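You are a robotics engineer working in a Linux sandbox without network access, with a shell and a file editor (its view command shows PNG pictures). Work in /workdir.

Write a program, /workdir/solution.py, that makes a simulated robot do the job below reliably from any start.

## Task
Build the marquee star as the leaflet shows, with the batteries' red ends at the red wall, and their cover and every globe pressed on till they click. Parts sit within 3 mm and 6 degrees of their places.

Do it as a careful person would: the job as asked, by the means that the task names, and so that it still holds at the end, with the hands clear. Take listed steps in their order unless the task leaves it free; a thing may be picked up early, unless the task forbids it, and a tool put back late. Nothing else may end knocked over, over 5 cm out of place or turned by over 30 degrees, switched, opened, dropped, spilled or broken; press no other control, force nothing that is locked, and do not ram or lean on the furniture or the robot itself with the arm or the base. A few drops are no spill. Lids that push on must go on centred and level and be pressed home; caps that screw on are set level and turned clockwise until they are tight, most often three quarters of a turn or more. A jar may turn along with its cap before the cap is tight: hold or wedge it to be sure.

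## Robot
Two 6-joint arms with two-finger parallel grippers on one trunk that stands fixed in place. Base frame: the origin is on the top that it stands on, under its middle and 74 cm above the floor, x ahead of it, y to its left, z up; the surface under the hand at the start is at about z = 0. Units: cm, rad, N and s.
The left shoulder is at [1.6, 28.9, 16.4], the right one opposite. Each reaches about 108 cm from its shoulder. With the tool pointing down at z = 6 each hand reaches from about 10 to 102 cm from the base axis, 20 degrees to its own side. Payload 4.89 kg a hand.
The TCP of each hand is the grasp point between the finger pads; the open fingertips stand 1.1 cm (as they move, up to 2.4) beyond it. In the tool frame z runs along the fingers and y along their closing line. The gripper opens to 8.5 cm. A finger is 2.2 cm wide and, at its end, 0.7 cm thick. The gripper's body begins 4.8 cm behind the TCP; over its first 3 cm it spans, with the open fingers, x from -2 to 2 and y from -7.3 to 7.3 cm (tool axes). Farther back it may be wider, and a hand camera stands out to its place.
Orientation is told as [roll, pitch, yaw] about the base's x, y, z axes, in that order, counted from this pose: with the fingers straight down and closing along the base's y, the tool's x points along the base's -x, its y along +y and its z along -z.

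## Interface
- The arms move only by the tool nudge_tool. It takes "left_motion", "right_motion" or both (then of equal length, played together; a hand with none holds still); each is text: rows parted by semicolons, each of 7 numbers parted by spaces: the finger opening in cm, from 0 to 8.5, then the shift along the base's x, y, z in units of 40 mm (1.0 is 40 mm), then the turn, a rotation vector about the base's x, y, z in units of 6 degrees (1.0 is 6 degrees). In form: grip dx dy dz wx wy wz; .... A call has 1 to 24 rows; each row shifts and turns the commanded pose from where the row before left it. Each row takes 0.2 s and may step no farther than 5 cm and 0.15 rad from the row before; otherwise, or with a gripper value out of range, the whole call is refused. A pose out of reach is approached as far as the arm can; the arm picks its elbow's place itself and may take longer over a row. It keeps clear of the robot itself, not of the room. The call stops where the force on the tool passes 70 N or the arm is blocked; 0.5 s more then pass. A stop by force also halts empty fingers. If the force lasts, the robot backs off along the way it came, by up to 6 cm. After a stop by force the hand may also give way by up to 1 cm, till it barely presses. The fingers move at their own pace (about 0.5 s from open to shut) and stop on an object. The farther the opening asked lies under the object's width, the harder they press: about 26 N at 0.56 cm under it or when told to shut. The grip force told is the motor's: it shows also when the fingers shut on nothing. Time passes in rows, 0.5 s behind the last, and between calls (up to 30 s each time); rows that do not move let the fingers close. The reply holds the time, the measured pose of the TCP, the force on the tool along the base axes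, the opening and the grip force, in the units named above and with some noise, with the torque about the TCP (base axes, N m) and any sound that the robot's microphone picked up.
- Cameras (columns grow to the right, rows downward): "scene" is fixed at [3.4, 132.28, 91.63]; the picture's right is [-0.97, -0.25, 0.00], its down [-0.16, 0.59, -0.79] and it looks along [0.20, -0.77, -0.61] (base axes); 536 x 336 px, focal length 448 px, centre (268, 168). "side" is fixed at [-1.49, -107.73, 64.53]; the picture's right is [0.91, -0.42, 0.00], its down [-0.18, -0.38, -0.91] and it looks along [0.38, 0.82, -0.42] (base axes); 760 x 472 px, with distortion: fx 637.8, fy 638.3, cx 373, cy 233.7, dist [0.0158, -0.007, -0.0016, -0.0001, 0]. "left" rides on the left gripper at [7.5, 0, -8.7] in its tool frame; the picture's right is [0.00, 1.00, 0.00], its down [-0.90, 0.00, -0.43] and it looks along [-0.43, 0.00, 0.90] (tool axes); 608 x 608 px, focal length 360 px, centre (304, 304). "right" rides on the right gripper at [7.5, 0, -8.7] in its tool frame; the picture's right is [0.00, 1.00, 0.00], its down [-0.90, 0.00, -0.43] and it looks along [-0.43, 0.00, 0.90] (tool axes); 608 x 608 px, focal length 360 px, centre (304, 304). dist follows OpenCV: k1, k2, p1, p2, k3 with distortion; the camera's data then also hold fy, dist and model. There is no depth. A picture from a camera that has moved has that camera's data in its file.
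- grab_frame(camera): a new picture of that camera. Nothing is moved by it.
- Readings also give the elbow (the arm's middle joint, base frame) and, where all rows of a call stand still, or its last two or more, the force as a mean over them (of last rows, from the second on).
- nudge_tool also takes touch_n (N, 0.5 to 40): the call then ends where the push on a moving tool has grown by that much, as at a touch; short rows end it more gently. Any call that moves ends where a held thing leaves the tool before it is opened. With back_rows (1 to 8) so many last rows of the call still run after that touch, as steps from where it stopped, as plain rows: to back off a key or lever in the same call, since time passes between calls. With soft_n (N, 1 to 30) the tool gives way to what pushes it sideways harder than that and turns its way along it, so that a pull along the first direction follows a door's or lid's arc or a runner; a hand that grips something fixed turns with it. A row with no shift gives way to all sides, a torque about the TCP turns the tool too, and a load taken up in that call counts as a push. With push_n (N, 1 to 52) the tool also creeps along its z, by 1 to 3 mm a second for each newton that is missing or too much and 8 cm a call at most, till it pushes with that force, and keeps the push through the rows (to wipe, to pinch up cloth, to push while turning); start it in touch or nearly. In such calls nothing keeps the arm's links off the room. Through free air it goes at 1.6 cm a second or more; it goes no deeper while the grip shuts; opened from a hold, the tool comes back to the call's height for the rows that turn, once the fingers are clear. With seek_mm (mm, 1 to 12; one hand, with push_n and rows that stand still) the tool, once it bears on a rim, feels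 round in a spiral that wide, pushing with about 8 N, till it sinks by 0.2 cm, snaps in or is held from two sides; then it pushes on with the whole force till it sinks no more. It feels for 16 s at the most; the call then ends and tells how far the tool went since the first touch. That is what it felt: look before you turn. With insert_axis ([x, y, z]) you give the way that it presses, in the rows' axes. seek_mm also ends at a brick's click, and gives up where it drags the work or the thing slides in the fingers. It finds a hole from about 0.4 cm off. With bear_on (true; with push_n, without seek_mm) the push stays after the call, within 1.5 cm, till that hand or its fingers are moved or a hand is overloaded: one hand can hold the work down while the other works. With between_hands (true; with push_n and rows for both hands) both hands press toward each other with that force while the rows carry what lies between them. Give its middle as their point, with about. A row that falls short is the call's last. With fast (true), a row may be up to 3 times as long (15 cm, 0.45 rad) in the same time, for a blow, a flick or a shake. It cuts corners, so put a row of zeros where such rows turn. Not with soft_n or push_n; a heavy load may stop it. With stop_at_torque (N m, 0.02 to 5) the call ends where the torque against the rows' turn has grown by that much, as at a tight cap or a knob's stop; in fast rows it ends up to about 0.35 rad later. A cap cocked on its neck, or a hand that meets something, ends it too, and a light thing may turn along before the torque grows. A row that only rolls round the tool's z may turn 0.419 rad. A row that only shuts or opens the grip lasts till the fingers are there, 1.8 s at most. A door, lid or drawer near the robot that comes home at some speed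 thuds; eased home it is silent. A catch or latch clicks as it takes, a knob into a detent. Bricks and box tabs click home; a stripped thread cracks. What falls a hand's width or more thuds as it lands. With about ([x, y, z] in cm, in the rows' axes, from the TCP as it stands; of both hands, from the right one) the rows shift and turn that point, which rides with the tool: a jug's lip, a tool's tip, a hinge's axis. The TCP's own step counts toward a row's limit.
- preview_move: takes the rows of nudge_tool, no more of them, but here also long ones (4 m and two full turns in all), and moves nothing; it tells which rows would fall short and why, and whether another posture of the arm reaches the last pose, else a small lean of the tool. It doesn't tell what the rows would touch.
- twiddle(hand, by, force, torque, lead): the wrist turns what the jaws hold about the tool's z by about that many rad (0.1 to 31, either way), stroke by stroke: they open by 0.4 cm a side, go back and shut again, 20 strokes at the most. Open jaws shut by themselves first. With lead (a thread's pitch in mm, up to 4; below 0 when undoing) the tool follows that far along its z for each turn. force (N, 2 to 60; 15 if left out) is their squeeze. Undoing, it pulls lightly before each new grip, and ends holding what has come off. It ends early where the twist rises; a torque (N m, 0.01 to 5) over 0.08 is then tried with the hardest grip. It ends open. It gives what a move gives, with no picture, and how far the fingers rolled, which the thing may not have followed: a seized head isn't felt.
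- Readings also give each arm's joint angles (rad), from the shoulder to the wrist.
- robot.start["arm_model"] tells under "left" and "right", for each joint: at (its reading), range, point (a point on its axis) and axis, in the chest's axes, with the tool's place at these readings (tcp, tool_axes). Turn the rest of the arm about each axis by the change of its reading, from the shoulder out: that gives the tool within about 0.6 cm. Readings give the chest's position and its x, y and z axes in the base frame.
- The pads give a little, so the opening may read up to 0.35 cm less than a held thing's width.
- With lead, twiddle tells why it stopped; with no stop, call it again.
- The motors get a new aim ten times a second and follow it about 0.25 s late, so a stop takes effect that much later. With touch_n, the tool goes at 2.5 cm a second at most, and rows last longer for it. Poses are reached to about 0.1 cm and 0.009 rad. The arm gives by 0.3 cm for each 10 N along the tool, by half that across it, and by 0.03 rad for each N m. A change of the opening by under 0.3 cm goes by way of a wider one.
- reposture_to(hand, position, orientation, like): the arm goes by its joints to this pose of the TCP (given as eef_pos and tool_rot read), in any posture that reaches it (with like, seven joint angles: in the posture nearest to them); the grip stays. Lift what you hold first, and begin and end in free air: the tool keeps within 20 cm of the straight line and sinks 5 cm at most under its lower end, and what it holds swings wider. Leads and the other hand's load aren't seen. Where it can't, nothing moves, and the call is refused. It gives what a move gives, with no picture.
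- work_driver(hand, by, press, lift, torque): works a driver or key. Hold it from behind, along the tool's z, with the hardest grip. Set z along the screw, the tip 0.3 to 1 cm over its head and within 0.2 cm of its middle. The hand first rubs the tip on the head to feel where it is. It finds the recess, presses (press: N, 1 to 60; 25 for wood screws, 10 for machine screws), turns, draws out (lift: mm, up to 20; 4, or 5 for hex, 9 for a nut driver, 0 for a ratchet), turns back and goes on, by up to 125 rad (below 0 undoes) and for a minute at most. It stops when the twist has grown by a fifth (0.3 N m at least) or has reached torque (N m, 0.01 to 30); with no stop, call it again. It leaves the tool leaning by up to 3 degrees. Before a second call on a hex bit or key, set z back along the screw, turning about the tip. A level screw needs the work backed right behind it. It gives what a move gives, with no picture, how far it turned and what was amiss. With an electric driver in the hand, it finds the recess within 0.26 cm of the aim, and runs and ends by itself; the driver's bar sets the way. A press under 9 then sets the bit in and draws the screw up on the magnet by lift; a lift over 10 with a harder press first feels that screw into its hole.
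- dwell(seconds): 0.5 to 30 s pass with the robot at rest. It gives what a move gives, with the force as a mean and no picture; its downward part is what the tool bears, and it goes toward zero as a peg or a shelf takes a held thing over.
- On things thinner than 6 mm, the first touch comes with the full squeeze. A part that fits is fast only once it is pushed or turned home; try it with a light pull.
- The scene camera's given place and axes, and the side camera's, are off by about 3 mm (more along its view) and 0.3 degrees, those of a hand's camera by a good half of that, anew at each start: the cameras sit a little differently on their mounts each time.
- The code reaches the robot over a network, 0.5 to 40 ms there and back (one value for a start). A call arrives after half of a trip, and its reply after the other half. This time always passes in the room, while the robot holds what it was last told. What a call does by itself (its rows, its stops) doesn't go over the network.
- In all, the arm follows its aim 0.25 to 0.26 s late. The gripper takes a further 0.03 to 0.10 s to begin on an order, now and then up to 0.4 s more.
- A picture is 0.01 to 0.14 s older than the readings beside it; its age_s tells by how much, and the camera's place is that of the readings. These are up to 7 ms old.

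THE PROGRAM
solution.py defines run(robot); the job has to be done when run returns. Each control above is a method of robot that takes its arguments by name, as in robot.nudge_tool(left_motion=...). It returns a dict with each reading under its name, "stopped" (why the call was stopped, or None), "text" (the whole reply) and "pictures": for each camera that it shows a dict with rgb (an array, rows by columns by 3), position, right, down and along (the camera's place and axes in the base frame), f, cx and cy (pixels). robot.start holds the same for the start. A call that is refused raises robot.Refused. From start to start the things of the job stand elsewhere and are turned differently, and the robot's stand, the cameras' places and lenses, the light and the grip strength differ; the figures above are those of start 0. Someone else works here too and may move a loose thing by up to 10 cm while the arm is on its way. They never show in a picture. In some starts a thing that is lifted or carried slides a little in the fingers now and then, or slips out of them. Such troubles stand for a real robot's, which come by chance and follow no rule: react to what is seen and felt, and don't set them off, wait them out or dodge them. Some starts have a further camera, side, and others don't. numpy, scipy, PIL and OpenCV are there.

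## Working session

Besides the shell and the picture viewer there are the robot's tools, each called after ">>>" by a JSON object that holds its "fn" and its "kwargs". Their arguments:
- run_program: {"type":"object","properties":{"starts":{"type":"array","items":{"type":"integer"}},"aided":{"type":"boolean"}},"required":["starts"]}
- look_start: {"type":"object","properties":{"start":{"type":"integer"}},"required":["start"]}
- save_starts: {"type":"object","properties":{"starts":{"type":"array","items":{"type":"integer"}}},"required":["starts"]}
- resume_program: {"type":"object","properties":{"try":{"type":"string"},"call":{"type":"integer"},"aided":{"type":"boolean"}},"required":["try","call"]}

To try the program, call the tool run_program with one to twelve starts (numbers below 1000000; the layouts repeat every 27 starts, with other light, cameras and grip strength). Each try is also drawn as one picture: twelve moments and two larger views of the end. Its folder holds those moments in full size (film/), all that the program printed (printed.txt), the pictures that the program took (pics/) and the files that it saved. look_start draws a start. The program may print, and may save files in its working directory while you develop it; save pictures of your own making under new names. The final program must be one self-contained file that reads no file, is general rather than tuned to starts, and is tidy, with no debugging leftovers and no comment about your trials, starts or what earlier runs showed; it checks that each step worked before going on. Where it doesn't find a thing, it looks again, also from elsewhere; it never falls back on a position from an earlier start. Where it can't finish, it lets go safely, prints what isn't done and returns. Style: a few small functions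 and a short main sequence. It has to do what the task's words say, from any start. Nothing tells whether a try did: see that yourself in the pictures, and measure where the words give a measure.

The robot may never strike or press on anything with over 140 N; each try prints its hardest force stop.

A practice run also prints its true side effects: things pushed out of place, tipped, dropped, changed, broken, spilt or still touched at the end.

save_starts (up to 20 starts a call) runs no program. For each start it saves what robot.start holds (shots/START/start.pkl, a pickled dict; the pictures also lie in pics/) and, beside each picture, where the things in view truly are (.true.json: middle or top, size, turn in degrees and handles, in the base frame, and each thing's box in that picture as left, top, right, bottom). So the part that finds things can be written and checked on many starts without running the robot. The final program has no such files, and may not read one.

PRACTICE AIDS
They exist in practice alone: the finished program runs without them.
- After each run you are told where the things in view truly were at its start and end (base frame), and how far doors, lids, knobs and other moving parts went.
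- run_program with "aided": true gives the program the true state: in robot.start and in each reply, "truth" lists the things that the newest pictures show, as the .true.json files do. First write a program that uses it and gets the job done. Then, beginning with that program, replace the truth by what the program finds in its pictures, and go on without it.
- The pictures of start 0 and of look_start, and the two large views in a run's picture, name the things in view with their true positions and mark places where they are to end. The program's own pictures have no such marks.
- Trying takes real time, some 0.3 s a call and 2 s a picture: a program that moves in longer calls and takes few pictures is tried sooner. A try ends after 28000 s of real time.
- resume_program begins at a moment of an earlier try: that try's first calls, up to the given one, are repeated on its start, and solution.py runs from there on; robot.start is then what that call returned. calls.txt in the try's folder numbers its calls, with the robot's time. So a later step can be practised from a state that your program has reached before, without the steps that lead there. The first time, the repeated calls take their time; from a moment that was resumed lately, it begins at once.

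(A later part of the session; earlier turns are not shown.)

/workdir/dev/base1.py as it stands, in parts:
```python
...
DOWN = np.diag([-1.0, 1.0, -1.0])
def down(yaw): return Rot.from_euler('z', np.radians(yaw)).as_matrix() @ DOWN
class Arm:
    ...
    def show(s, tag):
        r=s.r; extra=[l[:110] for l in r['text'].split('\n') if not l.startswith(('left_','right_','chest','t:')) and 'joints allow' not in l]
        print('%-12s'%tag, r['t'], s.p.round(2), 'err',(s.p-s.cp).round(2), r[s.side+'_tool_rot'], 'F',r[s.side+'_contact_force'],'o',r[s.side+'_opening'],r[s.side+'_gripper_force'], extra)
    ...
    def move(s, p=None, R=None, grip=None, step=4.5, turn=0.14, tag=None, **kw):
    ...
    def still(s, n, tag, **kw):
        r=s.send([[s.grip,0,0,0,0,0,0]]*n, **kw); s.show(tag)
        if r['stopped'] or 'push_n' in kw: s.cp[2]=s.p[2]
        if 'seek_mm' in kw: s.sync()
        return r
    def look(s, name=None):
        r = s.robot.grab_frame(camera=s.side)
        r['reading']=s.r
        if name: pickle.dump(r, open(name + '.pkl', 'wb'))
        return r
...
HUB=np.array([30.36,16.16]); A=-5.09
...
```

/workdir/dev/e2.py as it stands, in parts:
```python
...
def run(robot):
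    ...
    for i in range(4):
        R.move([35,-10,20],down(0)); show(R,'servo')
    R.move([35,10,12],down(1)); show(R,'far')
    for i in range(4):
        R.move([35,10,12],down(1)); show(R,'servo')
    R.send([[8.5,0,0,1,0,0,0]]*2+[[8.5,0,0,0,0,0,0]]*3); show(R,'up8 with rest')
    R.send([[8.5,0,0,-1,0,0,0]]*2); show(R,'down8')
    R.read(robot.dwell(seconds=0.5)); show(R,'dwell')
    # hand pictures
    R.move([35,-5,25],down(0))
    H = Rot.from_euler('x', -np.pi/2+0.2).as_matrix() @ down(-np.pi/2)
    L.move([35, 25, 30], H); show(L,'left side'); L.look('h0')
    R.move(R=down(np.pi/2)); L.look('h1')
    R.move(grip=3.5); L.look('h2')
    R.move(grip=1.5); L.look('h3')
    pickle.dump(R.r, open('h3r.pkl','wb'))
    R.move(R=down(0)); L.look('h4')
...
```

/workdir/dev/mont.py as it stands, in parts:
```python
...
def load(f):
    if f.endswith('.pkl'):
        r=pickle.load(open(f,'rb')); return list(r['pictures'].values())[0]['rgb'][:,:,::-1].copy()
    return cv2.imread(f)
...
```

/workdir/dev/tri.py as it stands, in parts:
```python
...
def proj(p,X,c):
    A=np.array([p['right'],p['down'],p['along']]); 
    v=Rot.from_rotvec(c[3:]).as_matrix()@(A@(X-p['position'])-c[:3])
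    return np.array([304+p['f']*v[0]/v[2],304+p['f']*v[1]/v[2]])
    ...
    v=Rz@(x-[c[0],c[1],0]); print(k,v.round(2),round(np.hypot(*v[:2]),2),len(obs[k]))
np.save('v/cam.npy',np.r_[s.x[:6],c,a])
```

View /workdir/v/a.png

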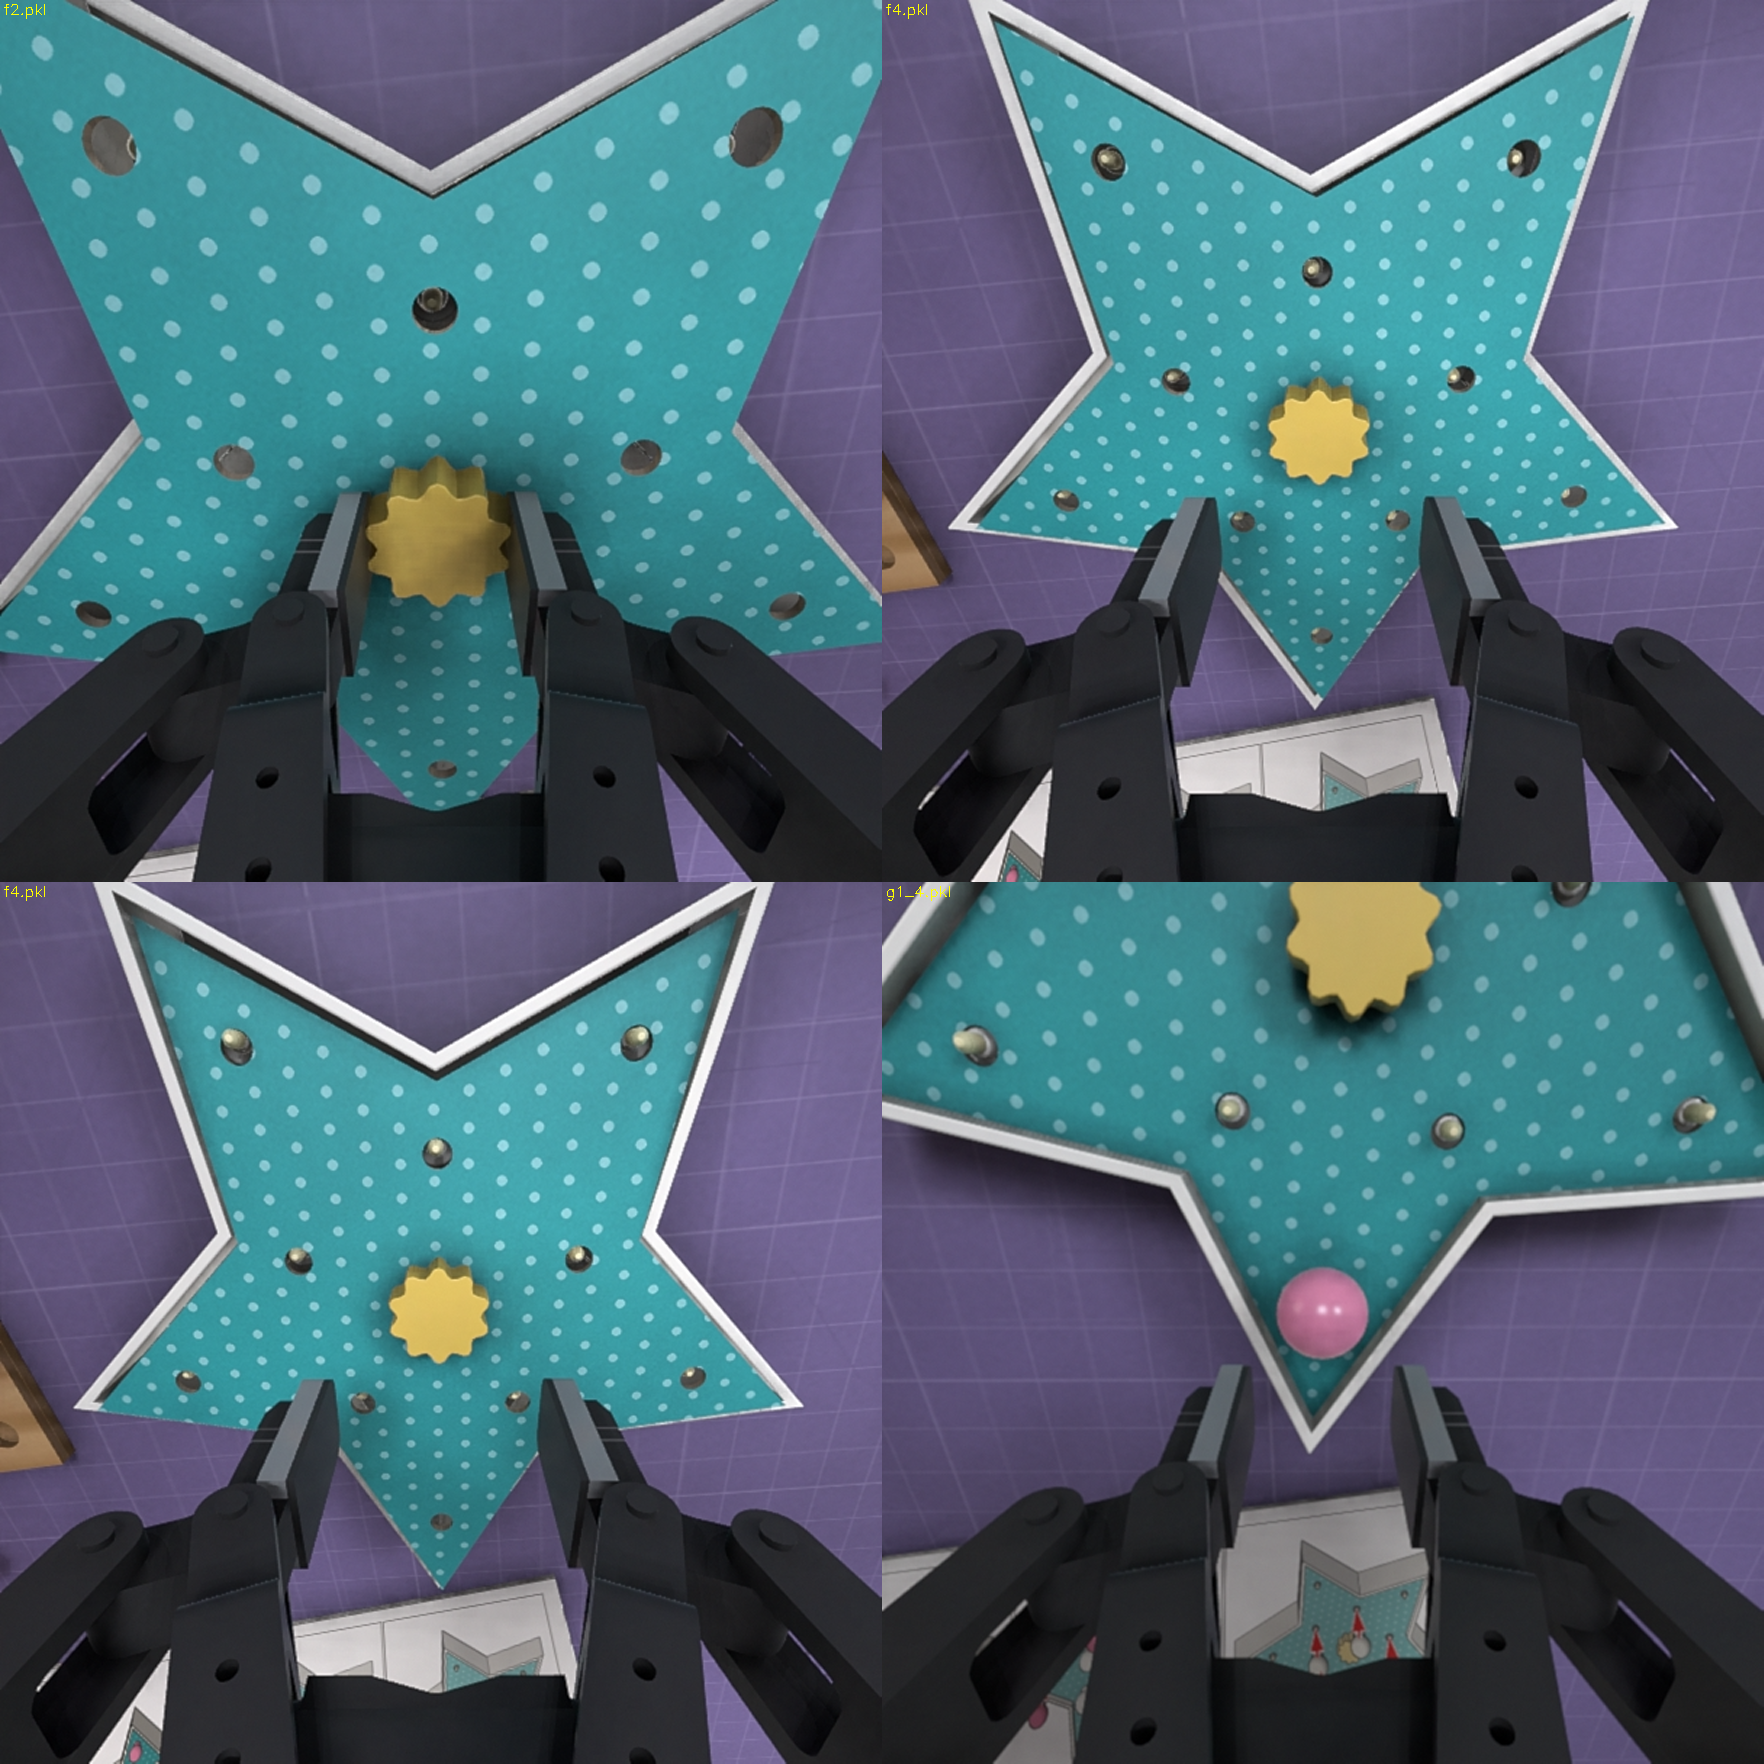

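```bash
cd /workdir; cat > dev/vis0.py <<'E'
import numpy as np, cv2, pickle
from scipy.optimize import least_squares
from scipy.spatial.transform import Rotation as Rot
from scipy.ndimage import map_coordinates, gaussian_filter1d
class View:
    def __init__(s,p,cal=np.zeros(6)):
        s.rgb=p['rgb']; s.A0=np.array([p['right'],p['down'],p['along']]); s.p0=np.array(p['position']); s.f=p['f']; s.c=np.array([p['cx'],p['cy']])-.5
        s.lin=((s.rgb/255.)**2.2).astype(np.float32); s.set(cal)
    def set(s,cal):
        s.A=Rot.from_rotvec(cal[3:]).as_matrix()@s.A0; s.p=s.p0+s.A0.T@cal[:3]
    def px(s,X):
        v=(X-s.p)@s.A.T; return s.c+s.f*v[...,:2]/v[...,2:]
    def on(s,uv,z):
        uv=np.array(uv,float); d=np.concatenate([(uv-s.c)/s.f,np.ones(uv.shape[:-1]+(1,))],-1)@s.A
        return s.p+d*((z-s.p[2])/d[...,2:])
def loadv(f,cal=np.zeros(6)):
    r=pickle.load(open(f,'rb')); return View(list(r['pictures'].values())[0],cal)
def starpoly(R,r,z):
    a=np.arange(10)*np.pi/5; q=np.where(np.arange(10)%2,r,R); return np.c_[q*np.cos(a),q*np.sin(a),np.full(10,z)]
def sample(P,n,m=.08):
    t=np.linspace(m,1-m,n)[:,None,None]; Q=np.roll(P,-1,0)
    return (P+(Q-P)*t).reshape(-1,3), np.broadcast_to(Q-P,(n,)+P.shape).reshape(-1,3)
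def place(X,x,y,a):
    return X@Rot.from_euler('z',a).as_matrix().T+[x,y,0]
def edges(v,img,X,T,w,sign):
    u=v.px(X); t=v.px(X+1e-3*T)-u; t/=np.linalg.norm(t,axis=1)[:,None]; n=np.c_[-t[:,1],t[:,0]]
    s=np.arange(-w-2,w+2.01,.25)
    prof=sum(map_coordinates(img,(u[:,None]+k*t[:,None]+s[None,:,None]*n[:,None]).transpose(2,0,1)[::-1],order=1,mode='nearest') for k in(-1.5,0,1.5))/3
    g=sign*gaussian_filter1d(prof,3,axis=1,order=1)*4
    i=g[:,8:-8].argmax(1)+8; k=np.arange(len(u)); a,b,c=g[k,i-1],g[k,i],g[k,i+1]
    d=s[i]+.25*np.clip((a-c)/(2*(a-2*b+c)-1e-9),-1,1)
    ok=(u.min(1)>6)&(u.max(1)<602)&(i>8)&(i<len(s)-9)
    return u+d[:,None]*n,n,np.where(ok,b,0)
E
cat > dev/m1.py <<'E'
import sys; sys.path.insert(0,'dev')
from vis0 import *
V=[loadv('runs/003_start0/s%d.pkl'%i) for i in range(6)]
cal=np.load('v/cam.npy')
v=V[0]; v.set(cal[:6])
print(v.on([[291,369],[468,282],[459,32],[126,251],[349,289],[405,188],[317,96],[211,171],[246,281]],4.7)[:,:2]-cal[6:8], np.hypot(*(v.on([[291,369],[468,282],[459,32],[126,251],[349,289],[405,188],[317,96],[211,171],[246,281]],4.7)[:,:2]-cal[6:8]).T))
x=np.r_[cal[:6],cal[6:8],cal[9],15.5,7.3,14.7,6.95,4.7,0]
def model(x,k):
    X,T=sample(starpoly(x[9+2*k],x[10+2*k],x[13]),14); return place(X,*x[6:9]),place(T,0,0,x[8])
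for w in (5,3,2,2):
    obs=[]
    for v in V:
        v.set(x[:6]); g=v.rgb.astype(np.float32).mean(2)
        for k in (0,1):
            X,T=model(x,k); u,n,q=edges(v,g,X,T,w,(-1,1)[k])
            out=np.c_[T[:,1],-T[:,0]]; facing=((v.p-X)[:,:2]*out).sum(1)>0
            ok=(q>6)&((u[:,1]<340)|((abs(u[:,0]-304)<110)&(u[:,1]<520)))
            if k==0: ok&=~facing
            obs.append((v,k,ok,u[ok],n[ok]))
    def res(x):
        r=[]
        for v,k,ok,u,n in obs:
            v.set(x[:6]); r.append(((v.px(model(x,k)[0][ok])-u)*n).sum(1)+x[14]*(1,-1)[k])
        return np.concatenate(r+[x[:3]/.17*.5,x[3:6]/.003*.5])
    s=least_squares(res,x,loss='cauchy',f_scale=.5); x=s.x
    print(w,len(s.fun),np.median(abs(s.fun)).round(3),x[:6].round(4),x[6:8].round(3),np.degrees(x[8]).round(3),x[9:].round(3))
np.save('v/cam2.npy',x)
# face
V=[loadv('runs/003_start0/f%d.pkl'%i) for i in range(3)]+[loadv('runs/007_start0/f0.pkl')]
x=np.r_[np.zeros(6),37.23,56.08,np.radians(5),14.4,6.8,.3,0]
def model(x):
    X,T=sample(starpoly(x[9],x[10],x[11]),14); return place(X,*x[6:9]),place(T,0,0,x[8])
for w in (9,5,3,2,2):
    obs=[]
    for v in V:
        v.set(x[:6]); f=v.rgb.astype(np.float32); g=f[...,1]-f[...,0]
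        X,T=model(x); u,n,q=edges(v,g,X,T,w,-1)
        ok=(q>10)&((u[:,1]<340)|((abs(u[:,0]-304)<110)&(u[:,1]<520)))
        obs.append((v,ok,u[ok],n[ok]))
    def res(x):
        r=[]
        for v,ok,u,n in obs:
            v.set(x[:6]); r.append(((v.px(model(x)[ok]if 0 else model(x)[0][ok])-u)*n).sum(1))
        return np.concatenate(r+[x[:3]/.17*.5,x[3:6]/.003*.5,[(x[11]-.3)*100]])
    s=least_squares(res,x,loss='cauchy',f_scale=.5); x=s.x
    print(w,len(s.fun),np.median(abs(s.fun)).round(3),x[:6].round(4),x[6:8].round(3),np.degrees(x[8]).round(3),x[9:].round(3))
E
python3 dev/m1.py; grep -v == v/summ.txt | sed -E 's/^ *([a-z ]+) \[[^]]*\] (\[[^]]*\]).*/\1 \2/' | sort | uniq -c; python3 -c "
import pickle,glob
S=set()
for f in glob.glob('runs/*/*.pkl'):
    for t in pickle.load(open(f,'rb')).get('truth',[]):
        if t['name'] in ('globe holder','battery rest'): S.add(str(t))
print(S)"
```

```text
[[ 15.19762045  -1.28644993]
 [  6.04690689  14.11627719]
 [-11.53812171  10.07168741]
 [  3.34516116 -14.87239938]
 [  6.73100533   3.88797197]
 [ -1.73378752   7.73623803]
 [ -7.89193739   0.84683383]
 [ -2.9462871   -7.09914376]
 [  6.00514079  -5.04858871]] [15.25197104 15.35689958 15.31558487 15.24396164  7.77320775  7.92813963
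  7.93724155  7.6862507   7.8453785 ]
5 444 0.117 [ 0.0542  0.1579  0.064  -0.0017  0.0026  0.0002] [30.342 16.165] -5.247 [15.473  7.921 14.644  7.48   4.581  0.369]
3 705 0.17 [ 3.6900e-02 -1.3759e+00  3.3405e+00 -1.9000e-03  1.1000e-03  9.0000e-04] [30.343 16.178] -5.181 [15.453  7.884 14.612  7.488  1.009  0.427]
2 707 0.159 [ 3.9200e-02 -1.4528e+00  3.4964e+00 -1.8000e-03  1.2000e-03  5.0000e-04] [30.343 16.18 ] -5.205 [15.45   7.883 14.612  7.489  0.838  0.434]
2 706 0.158 [ 3.9300e-02 -1.4476e+00  3.4849e+00 -1.8000e-03  1.2000e-03  5.0000e-04] [30.343 16.18 ] -5.205 [15.45   7.884 14.611  7.489  0.85   0.433]
9 395 0.086 [-0.0055 -0.372   0.0381 -0.0022  0.0052 -0.003 ] [36.892 55.912] 5.189 [14.393  7.356  0.3    0.   ]
5 412 0.085 [ 0.0198 -0.4372 -0.0033 -0.0018  0.0058 -0.0036] [36.832 55.922] 5.166 [14.397  7.343  0.3    0.   ]
3 412 0.083 [ 0.02   -0.4377 -0.0034 -0.0018  0.0058 -0.0036] [36.831 55.923] 5.165 [14.397  7.343  0.3    0.   ]
2 412 0.083 [ 0.02   -0.4376 -0.0034 -0.0018  0.0058 -0.0036] [36.832 55.923] 5.165 [14.397  7.343  0.3    0.   ]
2 412 0.083 [ 0.02   -0.4377 -0.0034 -0.0018  0.0058 -0.0036] [36.831 55.923] 5.165 [14.397  7.343  0.3    0.   ]
     27 battery cover [5.9, 5.2, 1.0]
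     54 green battery [4.9, 1.4, 1.5]
     27 marquee star [29.5, 28.0, 4.7]
    135 pink globe [2.5, 2.5, 3.3]
     27 star face [27.4, 26.0, 1.7]
     27 star leaflet [42.0, 19.3, 26.5]
    135 white globe [2.5, 2.5, 3.3]
{"{'name': 'globe holder', 'centre': [35.1, -16.1, 0.6], 'size': [23.5, 10.0, 1.1], 'yaw': -86.0, 'tilt': 0, 'foot_top_z': [0.0, 1.1]}", "{'name': 'battery rest', 'centre': [23.1, -8.0, 0.5], 'size': [7.0, 8.5, 0.9], 'yaw': -90.0, 'tilt': 0, 'foot_top_z': [0.0, 0.9]}"}
```

```bash
cd /workdir; cat > dev/e6.py <<'E'
def run(robot):
    L, R = Arm(robot, 'left'), Arm(robot, 'right')
    def shot(a,p,y,name,pitch=0):
        Rm=Rot.from_euler('yz',[pitch,y],degrees=True).as_matrix()@DOWN
        a.move(p,Rm); a.still(2,name); a.look(name)
    L.move([40, 45, 34])
    for i,(z,y,pt) in enumerate(((20,0,0),(14,-70,0),(14,30,0),(22,110,0),(14,190,0),(18,120,25),(9,40,0))): shot(R,[*HUB,z],y,'R%d'%i,pt)
    R.move([40,-30,25],down(0))
    for i,(z,y,pt) in enumerate(((20,0,0),(14,70,0),(14,-30,0),(22,-110,0),(14,-190,0),(18,-120,25),(9,-40,0))): shot(L,[*HUB,z],y,'L%d'%i,pt)
    L.move([37,56,14],down(0))
    for i,(z,y,pt) in enumerate(((14,0,0),(10,120,0),(12,0,20),(10,-120,0))): shot(L,[37,56,z],y,'F%d'%i,pt)
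    L.move([40,45,30],down(0))
    def prev(a, p, y, pitch, via=None):
        Rm=Rot.from_euler('yz',[pitch,y],degrees=True).as_matrix()@DOWN
        pre=np.array(p)-Rm[:,2]*10
        w1=np.array([0,0,np.radians(y-a.yaw)]); w2=Rm[:,1]*np.radians(pitch)
        rows=[[3,0,0,0,*(np.degrees(w1)/6)],[3,0,0,0,*(np.degrees(w2)/6)],[3,*((pre-a.cp)/4),0,0,0],[3.0,*((p-pre)/4),0,0,0]]
        r=robot.preview_move(**{a.side+'_motion':'; '.join(' '.join('%.4f'%v for v in row) for row in rows)})
        return 'every row' in r['text']
    def pol(r,a): return np.array([6+r*np.cos(np.radians(a)),-42+r*np.sin(np.radians(a))])
    R.move([*pol(35,20),14],down(0)); R.yaw=0
    for r in (11.7,14,17,20,23,25):
        ok=[(y,pt) for y in (-150,-120,-90,-60,-30,0,30,60,90,120,150) for pt in (-35,-20,0,20,35,45) if prev(R,np.array([*pol(r,30),2.5]),y,pt)]
        print('right r',r,ok)
    R.move([*pol(45,17),32],down(0))
    for j in (-30,-60,-90,-120,-145,-166):
        R.move([*pol(45,j+17),32],down(j)); R.show('park')
        if j>-100: continue
        if j==-120: L.move([36,-15,14],down(-60)); L.yaw=-60
        for r,a in ((12,105),(12,75),(12,45),(12,15),(15,0),(11.7,-37),(21,-14)):
            print('left',j,r,a,[(y,pt) for y in (-210,-165,-120,-75,-30,15,60) for pt in (-25,0,25) if prev(L,np.array([*pol(r,a),2.5]),y,pt)])
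E
cat dev/base1.py dev/e6.py > solution.py
```

```text
(no output)
```

>>> {"fn": "run_program", "kwargs": {"starts": [0], "aided": true}}

```text
start 0: the program ran to its end; ended at 119 s after 904 calls; force stops 0; side effects: none; picture: runs/008_start0/film.png
truly, at the start (base frame, cm): marquee star middle [31.8, 16.0, 2.4], turned -95.0 degrees; star face middle [38.6, 56.2, 0.9], turned -85.0 degrees; green battery middle [23.9, -26.6, 0.7], turned -60.0 degrees; green battery middle [47.3, -20.2, 0.7], turned -78.0 degrees; battery cover middle [10.3, -16.7, 0.5], turned 11.0 degrees; pink globe middle [31.8, -6.7, 2.2], turned -86.0 degrees; white globe middle [32.1, -11.5, 2.2], turned -86.0 degrees; pink globe middle [27.3, -20.2, 1.2], turned -164.0 degrees; white globe middle [32.4, -16.3, 2.2], turned -86.0 degrees; pink globe middle [45.7, -4.3, 1.6], turned -50.0 degrees; white globe middle [33.0, -25.9, 2.2], turned -86.0 degrees; pink globe middle [45.9, -12.5, 1.6], turned -93.0 degrees; white globe middle [38.2, -20.7, 2.2], turned -86.0 degrees; pink globe middle [43.7, -31.2, 1.6], turned 151.0 degrees; white globe middle [37.9, -15.9, 2.2], turned -86.0 degrees; star leaflet middle [64.0, 2.3, 13.3], turned -80.0 degrees
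truly, at the end (base frame, cm): marquee star middle [31.8, 16.0, 2.4], turned -95.0 degrees; star face middle [38.6, 56.2, 0.9], turned -85.0 degrees; green battery middle [23.9, -26.6, 0.7], turned -60.0 degrees; green battery middle [47.3, -20.2, 0.7], turned -78.0 degrees; battery cover middle [10.3, -16.7, 0.5], turned 11.0 degrees; pink globe middle [31.8, -6.7, 2.2], turned -86.0 degrees; white globe middle [32.1, -11.5, 2.2], turned -86.0 degrees; pink globe middle [27.3, -20.2, 1.2], turned -164.0 degrees; white globe middle [32.4, -16.3, 2.2], turned -86.0 degrees; pink globe middle [45.7, -4.3, 1.6], turned -50.0 degrees; white globe middle [33.0, -25.9, 2.2], turned -86.0 degrees; pink globe middle [45.9, -12.5, 1.6], turned -93.0 degrees; white globe middle [38.2, -20.7, 2.2], turned -86.0 degrees; pink globe middle [43.7, -31.2, 1.6], turned 151.0 degrees; white globe middle [37.9, -15.9, 2.2], turned -86.0 degrees; globe holder middle [35.1, -16.1, 0.6], turned -86.0 degrees
, (60, 45), (90, 35), (90, 45)]
right r 20 [(-150, -35), (-150, -20), (-120, -35), (-120, -20), (-90, -35), (-30, 35), (-30, 45), (0, 20), (0, 35), (0, 45), (30, 20), (30, 35), (30, 45), (60, 20), (60, 35), (60, 45), (90, 35), (90, 45), (150, -35), (150, -20)]
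right r 23 [(-150, -35), (-150, -20), (-120, -35), (-120, -20), (-90, -35), (-90, -20), (-60, -35), (-60, 20), (-60, 35), (-60, 45), (-30, 20), (-30, 35), (-30, 45), (0, 20), (0, 35), (0, 45), (30, 20), (30, 35), (30, 45), (60, 20), (60, 35), (60, 45), (90, 20), (90, 35), (90, 45), (120, -35), (120, -20), (120, 45), (150, -35), (150, -20)]
right r 25 [(-150, -35), (-150, -20), (-150, 0), (-120, -35), (-120, -20), (-90, -35), (-90, -20), (-90, 0), (-60, -35), (-60, -20), (-60, 0), (-60, 20), (-60, 35), (-60, 45), (-30, 20), (-30, 35), (-30, 45), (0, 20), (0, 35), (0, 45), (30, 20), (30, 35), (30, 45), (60, 20), (60, 35), (60, 45), (90, 0), (90, 20), (90, 35), (90, 45), (120, -35), (120, -20), (120, 20), (120, 35), (120, 45), (150, -35), (150, -20), (150, 0)]
park         94.7 [ 49.97 -52.11  31.94] err [ 0.12  0.01 -0.06] [0.005, -0.002, -0.522] F [-0.6, -1.1, -0.2] o 8.52 0.1 []
park         96.6 [ 38.97 -72.74  31.89] err [ 0.06 -0.05 -0.11] [-0.002, 0.004, -1.049] F [-0.5, -0.3, 0.5] o 8.52 0.1 []
park         98.5 [ 19.16 -85.12  31.8 ] err [ 0.   -0.09 -0.2 ] [-0.002, 0.002, -1.573] F [-0.5, -0.6, 0.7] o 8.52 0.0 []
park         100.2 [ -4.08 -85.85  32.13] err [ 0.04 -0.    0.13] [-0.001, 0.003, -2.098] F [0.8, -0.7, -0.3] o 8.52 0.0 []
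left -120 12 105 []
left -120 12 75 [(-120, -25)]
left -120 12 45 [(-165, -25), (-120, -25)]
left -120 12 15 []
left -120 15 0 []
left -120 11.7 -37 []
left -120 21 -14 []
park         109.9 [-21.85 -77.44  31.89] err [-0.15  0.02 -0.11] [-0.002, 0.0, -2.534] F [0.4, -0.4, 0.5] o 8.52 0.1 []
left -145 12 105 []
left -145 12 75 [(-120, -25)]
left -145 12 45 [(-165, -25), (-120, -25), (15, 25)]
left -145 12 15 [(-165, -25)]
left -145 15 0 [(-165, -25), (-120, -25), (15, 25), (60, 25)]
left -145 11.7 -37 []
left -145 21 -14 [(-120, -25), (-75, -25), (60, 25)]
park         115.1 [-32.64 -65.09  31.87] err [-0.07  0.09 -0.13] [0.003, 0.004, -2.896] F [-0.6, 0.6, 0.1] o 8.52 0.0 []
left -166 12 105 []
left -166 12 75 [(-120, -25)]
left -166 12 45 [(-165, -25), (-120, -25), (15, 25)]
left -166 12 15 [(-165, -25)]
left -166 15 0 [(-210, 0), (-165, -25), (-165, 0), (-120, -25), (15, 25), (60, 25)]
left -166 11.7 -37 []
left -166 21 -14 [(-120, -25), (-75, -25), (60, 25)]
```

```bash
cd /workdir; grep "^right r" runs/008_start0/printed.txt | head -3; cat > dev/m2.py <<'E'
import sys; sys.path.insert(0,'dev')
from vis0 import *
D='runs/008_start0/'
G={'R':[loadv(D+'R%d.pkl'%i) for i in range(7)],'L':[loadv(D+'L%d.pkl'%i) for i in range(7)]}
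for h,V in G.items():
    x=np.r_[np.zeros(6),30.35,16.17,np.radians(-5.1),15.48,7.9,14.63,7.49,4.72,0]
    def model(x,k):
        X,T=sample(starpoly(x[9+2*k],x[10+2*k],4.72),14); return place(X,*x[6:9]),place(T,0,0,x[8])
    for w in (7,4,2,2):
        obs=[]
        for v in V:
            v.set(x[:6]); g=v.rgb.astype(np.float32).mean(2)
            for k in (0,1):
                X,T=model(x,k); u,n,q=edges(v,g,X,T,w,(-1,1)[k])
                out=np.c_[T[:,1],-T[:,0]]; facing=((v.p-X)[:,:2]*out).sum(1)>0
                ok=(q>6)&((u[:,1]<340)|((abs(u[:,0]-304)<110)&(u[:,1]<520)))
                if k==0: ok&=~facing
                obs.append((v,k,ok,u[ok],n[ok]))
        def res(x,split=False):
            r=[]
            for v,k,ok,u,n in obs:
                v.set(x[:6]); r.append(((v.px(model(x,k)[0][ok])-u)*n).sum(1)+x[14]*(1,-1)[k])
            return r if split else np.concatenate(r+[x[:3]/.17*.5,x[3:6]/.003*.5])
        s=least_squares(res,x,loss='cauchy',f_scale=.5); x=s.x
    print(h,len(s.fun),np.median(abs(s.fun)).round(3),x[:6].round(4),x[6:8].round(3),np.degrees(x[8]).round(3),x[9:].round(3))
    np.save('v/cal%s.npy'%h,x)
    for v in V:
        o=[q for q in obs if q[0] is v]
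        def r1(y):
            z=x.copy(); z[6:9]=y; return np.concatenate([((v.px(model(z,k)[0][ok])-u)*n).sum(1)+x[14]*(1,-1)[k] for _,k,ok,u,n in o])
        t=least_squares(r1,x[6:9],loss='cauchy',f_scale=.5); print('   ',(t.x[:2]-x[6:8]).round(3),np.degrees(t.x[2]-x[8]).round(3),np.median(abs(t.fun)).round(3))
V=[loadv(D+'F%d.pkl'%i,x[:6]) for i in range(4)]
x=np.r_[37.23,56.08,np.radians(5),14.4,7.35,.3,0]
def model(x):
    X,T=sample(starpoly(x[3],x[4],x[5]),14); return place(X,*x[:3]),place(T,0,0,x[2])
for w in (9,5,3,2,2):
    obs=[]
    for v in V:
        f=v.rgb.astype(np.float32); g=f[...,1]-f[...,0]
        X,T=model(x); u,n,q=edges(v,g,X,T,w,-1)
        ok=(q>10)&((u[:,1]<340)|((abs(u[:,0]-304)<110)&(u[:,1]<520)))
        obs.append((v,ok,u[ok],n[ok]))
    s=least_squares(lambda x:np.concatenate([((v.px(model(x)[0][ok])-u)*n).sum(1) for v,ok,u,n in obs]),x,loss='cauchy',f_scale=.5); x=s.x
print(np.median(abs(s.fun)).round(3),x[:2].round(3),np.degrees(x[2]).round(3),x[3:].round(3))
# top-down of the face
v=V[2]; g=np.mgrid[-15:15:.03,-15:15:.03]; X=place(np.stack([g[0],g[1],np.full_like(g[0],x[5])],-1),*x[:3]); u=v.px(X).astype(np.float32)
a=cv2.remap(v.rgb[...,::-1].copy(),u[...,0],u[...,1],cv2.INTER_CUBIC)
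for i in range(10):
    r=(10.27,5.18)[i%2]; cv2.circle(a,(int((500+r*np.sin(i*np.pi/5)/.03)*8),int((500+r*np.cos(i*np.pi/5)/.03)*8)),int(.5/.03*8),(0,0,255),1,cv2.LINE_AA,3)
cv2.imwrite('v/a.png',a)
E
python3 dev/m2.py
```

```text
right r 11.7 [(-150, -35), (30, 35), (30, 45)]
right r 14 [(-150, -35), (-120, -35), (0, 45), (30, 35), (30, 45), (60, 35), (60, 45)]
right r 17 [(-150, -35), (-150, -20), (-120, -35), (-120, -20), (-90, -35), (-30, 45), (0, 35), (0, 45), (30, 20), (30, 35), (30, 45), (60, 20), (60, 35), (60, 45), (90, 35), (90, 45)]
R 1440 0.199 [ 0.0061  0.2067  0.0198 -0.0009 -0.0012  0.0029] [30.354 16.183] -5.016 [15.43   7.879 14.611  7.464  4.536  0.407]
    [-0.009  0.008] -0.005 0.126
    [ 0.017 -0.02 ] -0.01 0.244
    [ 0.006 -0.022] -0.016 0.129
    [0.003 0.007] -0.006 0.159
    [0.007 0.002] 0.014 0.145
    [-0.016  0.018] -0.014 0.103
    [-0.005 -0.004] -0.018 0.217
L 1422 0.136 [ 0.0869 -0.0181  0.0413 -0.0011  0.0005 -0.001 ] [30.305 16.161] -5.074 [ 15.485   7.9    14.619   7.463 -37.321   0.206]
    [0.004 0.008] -0.006 0.069
    [ 0.002 -0.005] -0.013 0.214
    [-0.004 -0.004] -0.009 0.128
    [0.001 0.003] 0.004 0.091
    [0.    0.001] 0.017 0.142
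    [-0.003 -0.006] 0.007 0.084
    [-0.002 -0.   ] -0.028 0.371
0.121 [37.255 56.112] 5.412 [14.432  7.36   0.406  0.   ]
```

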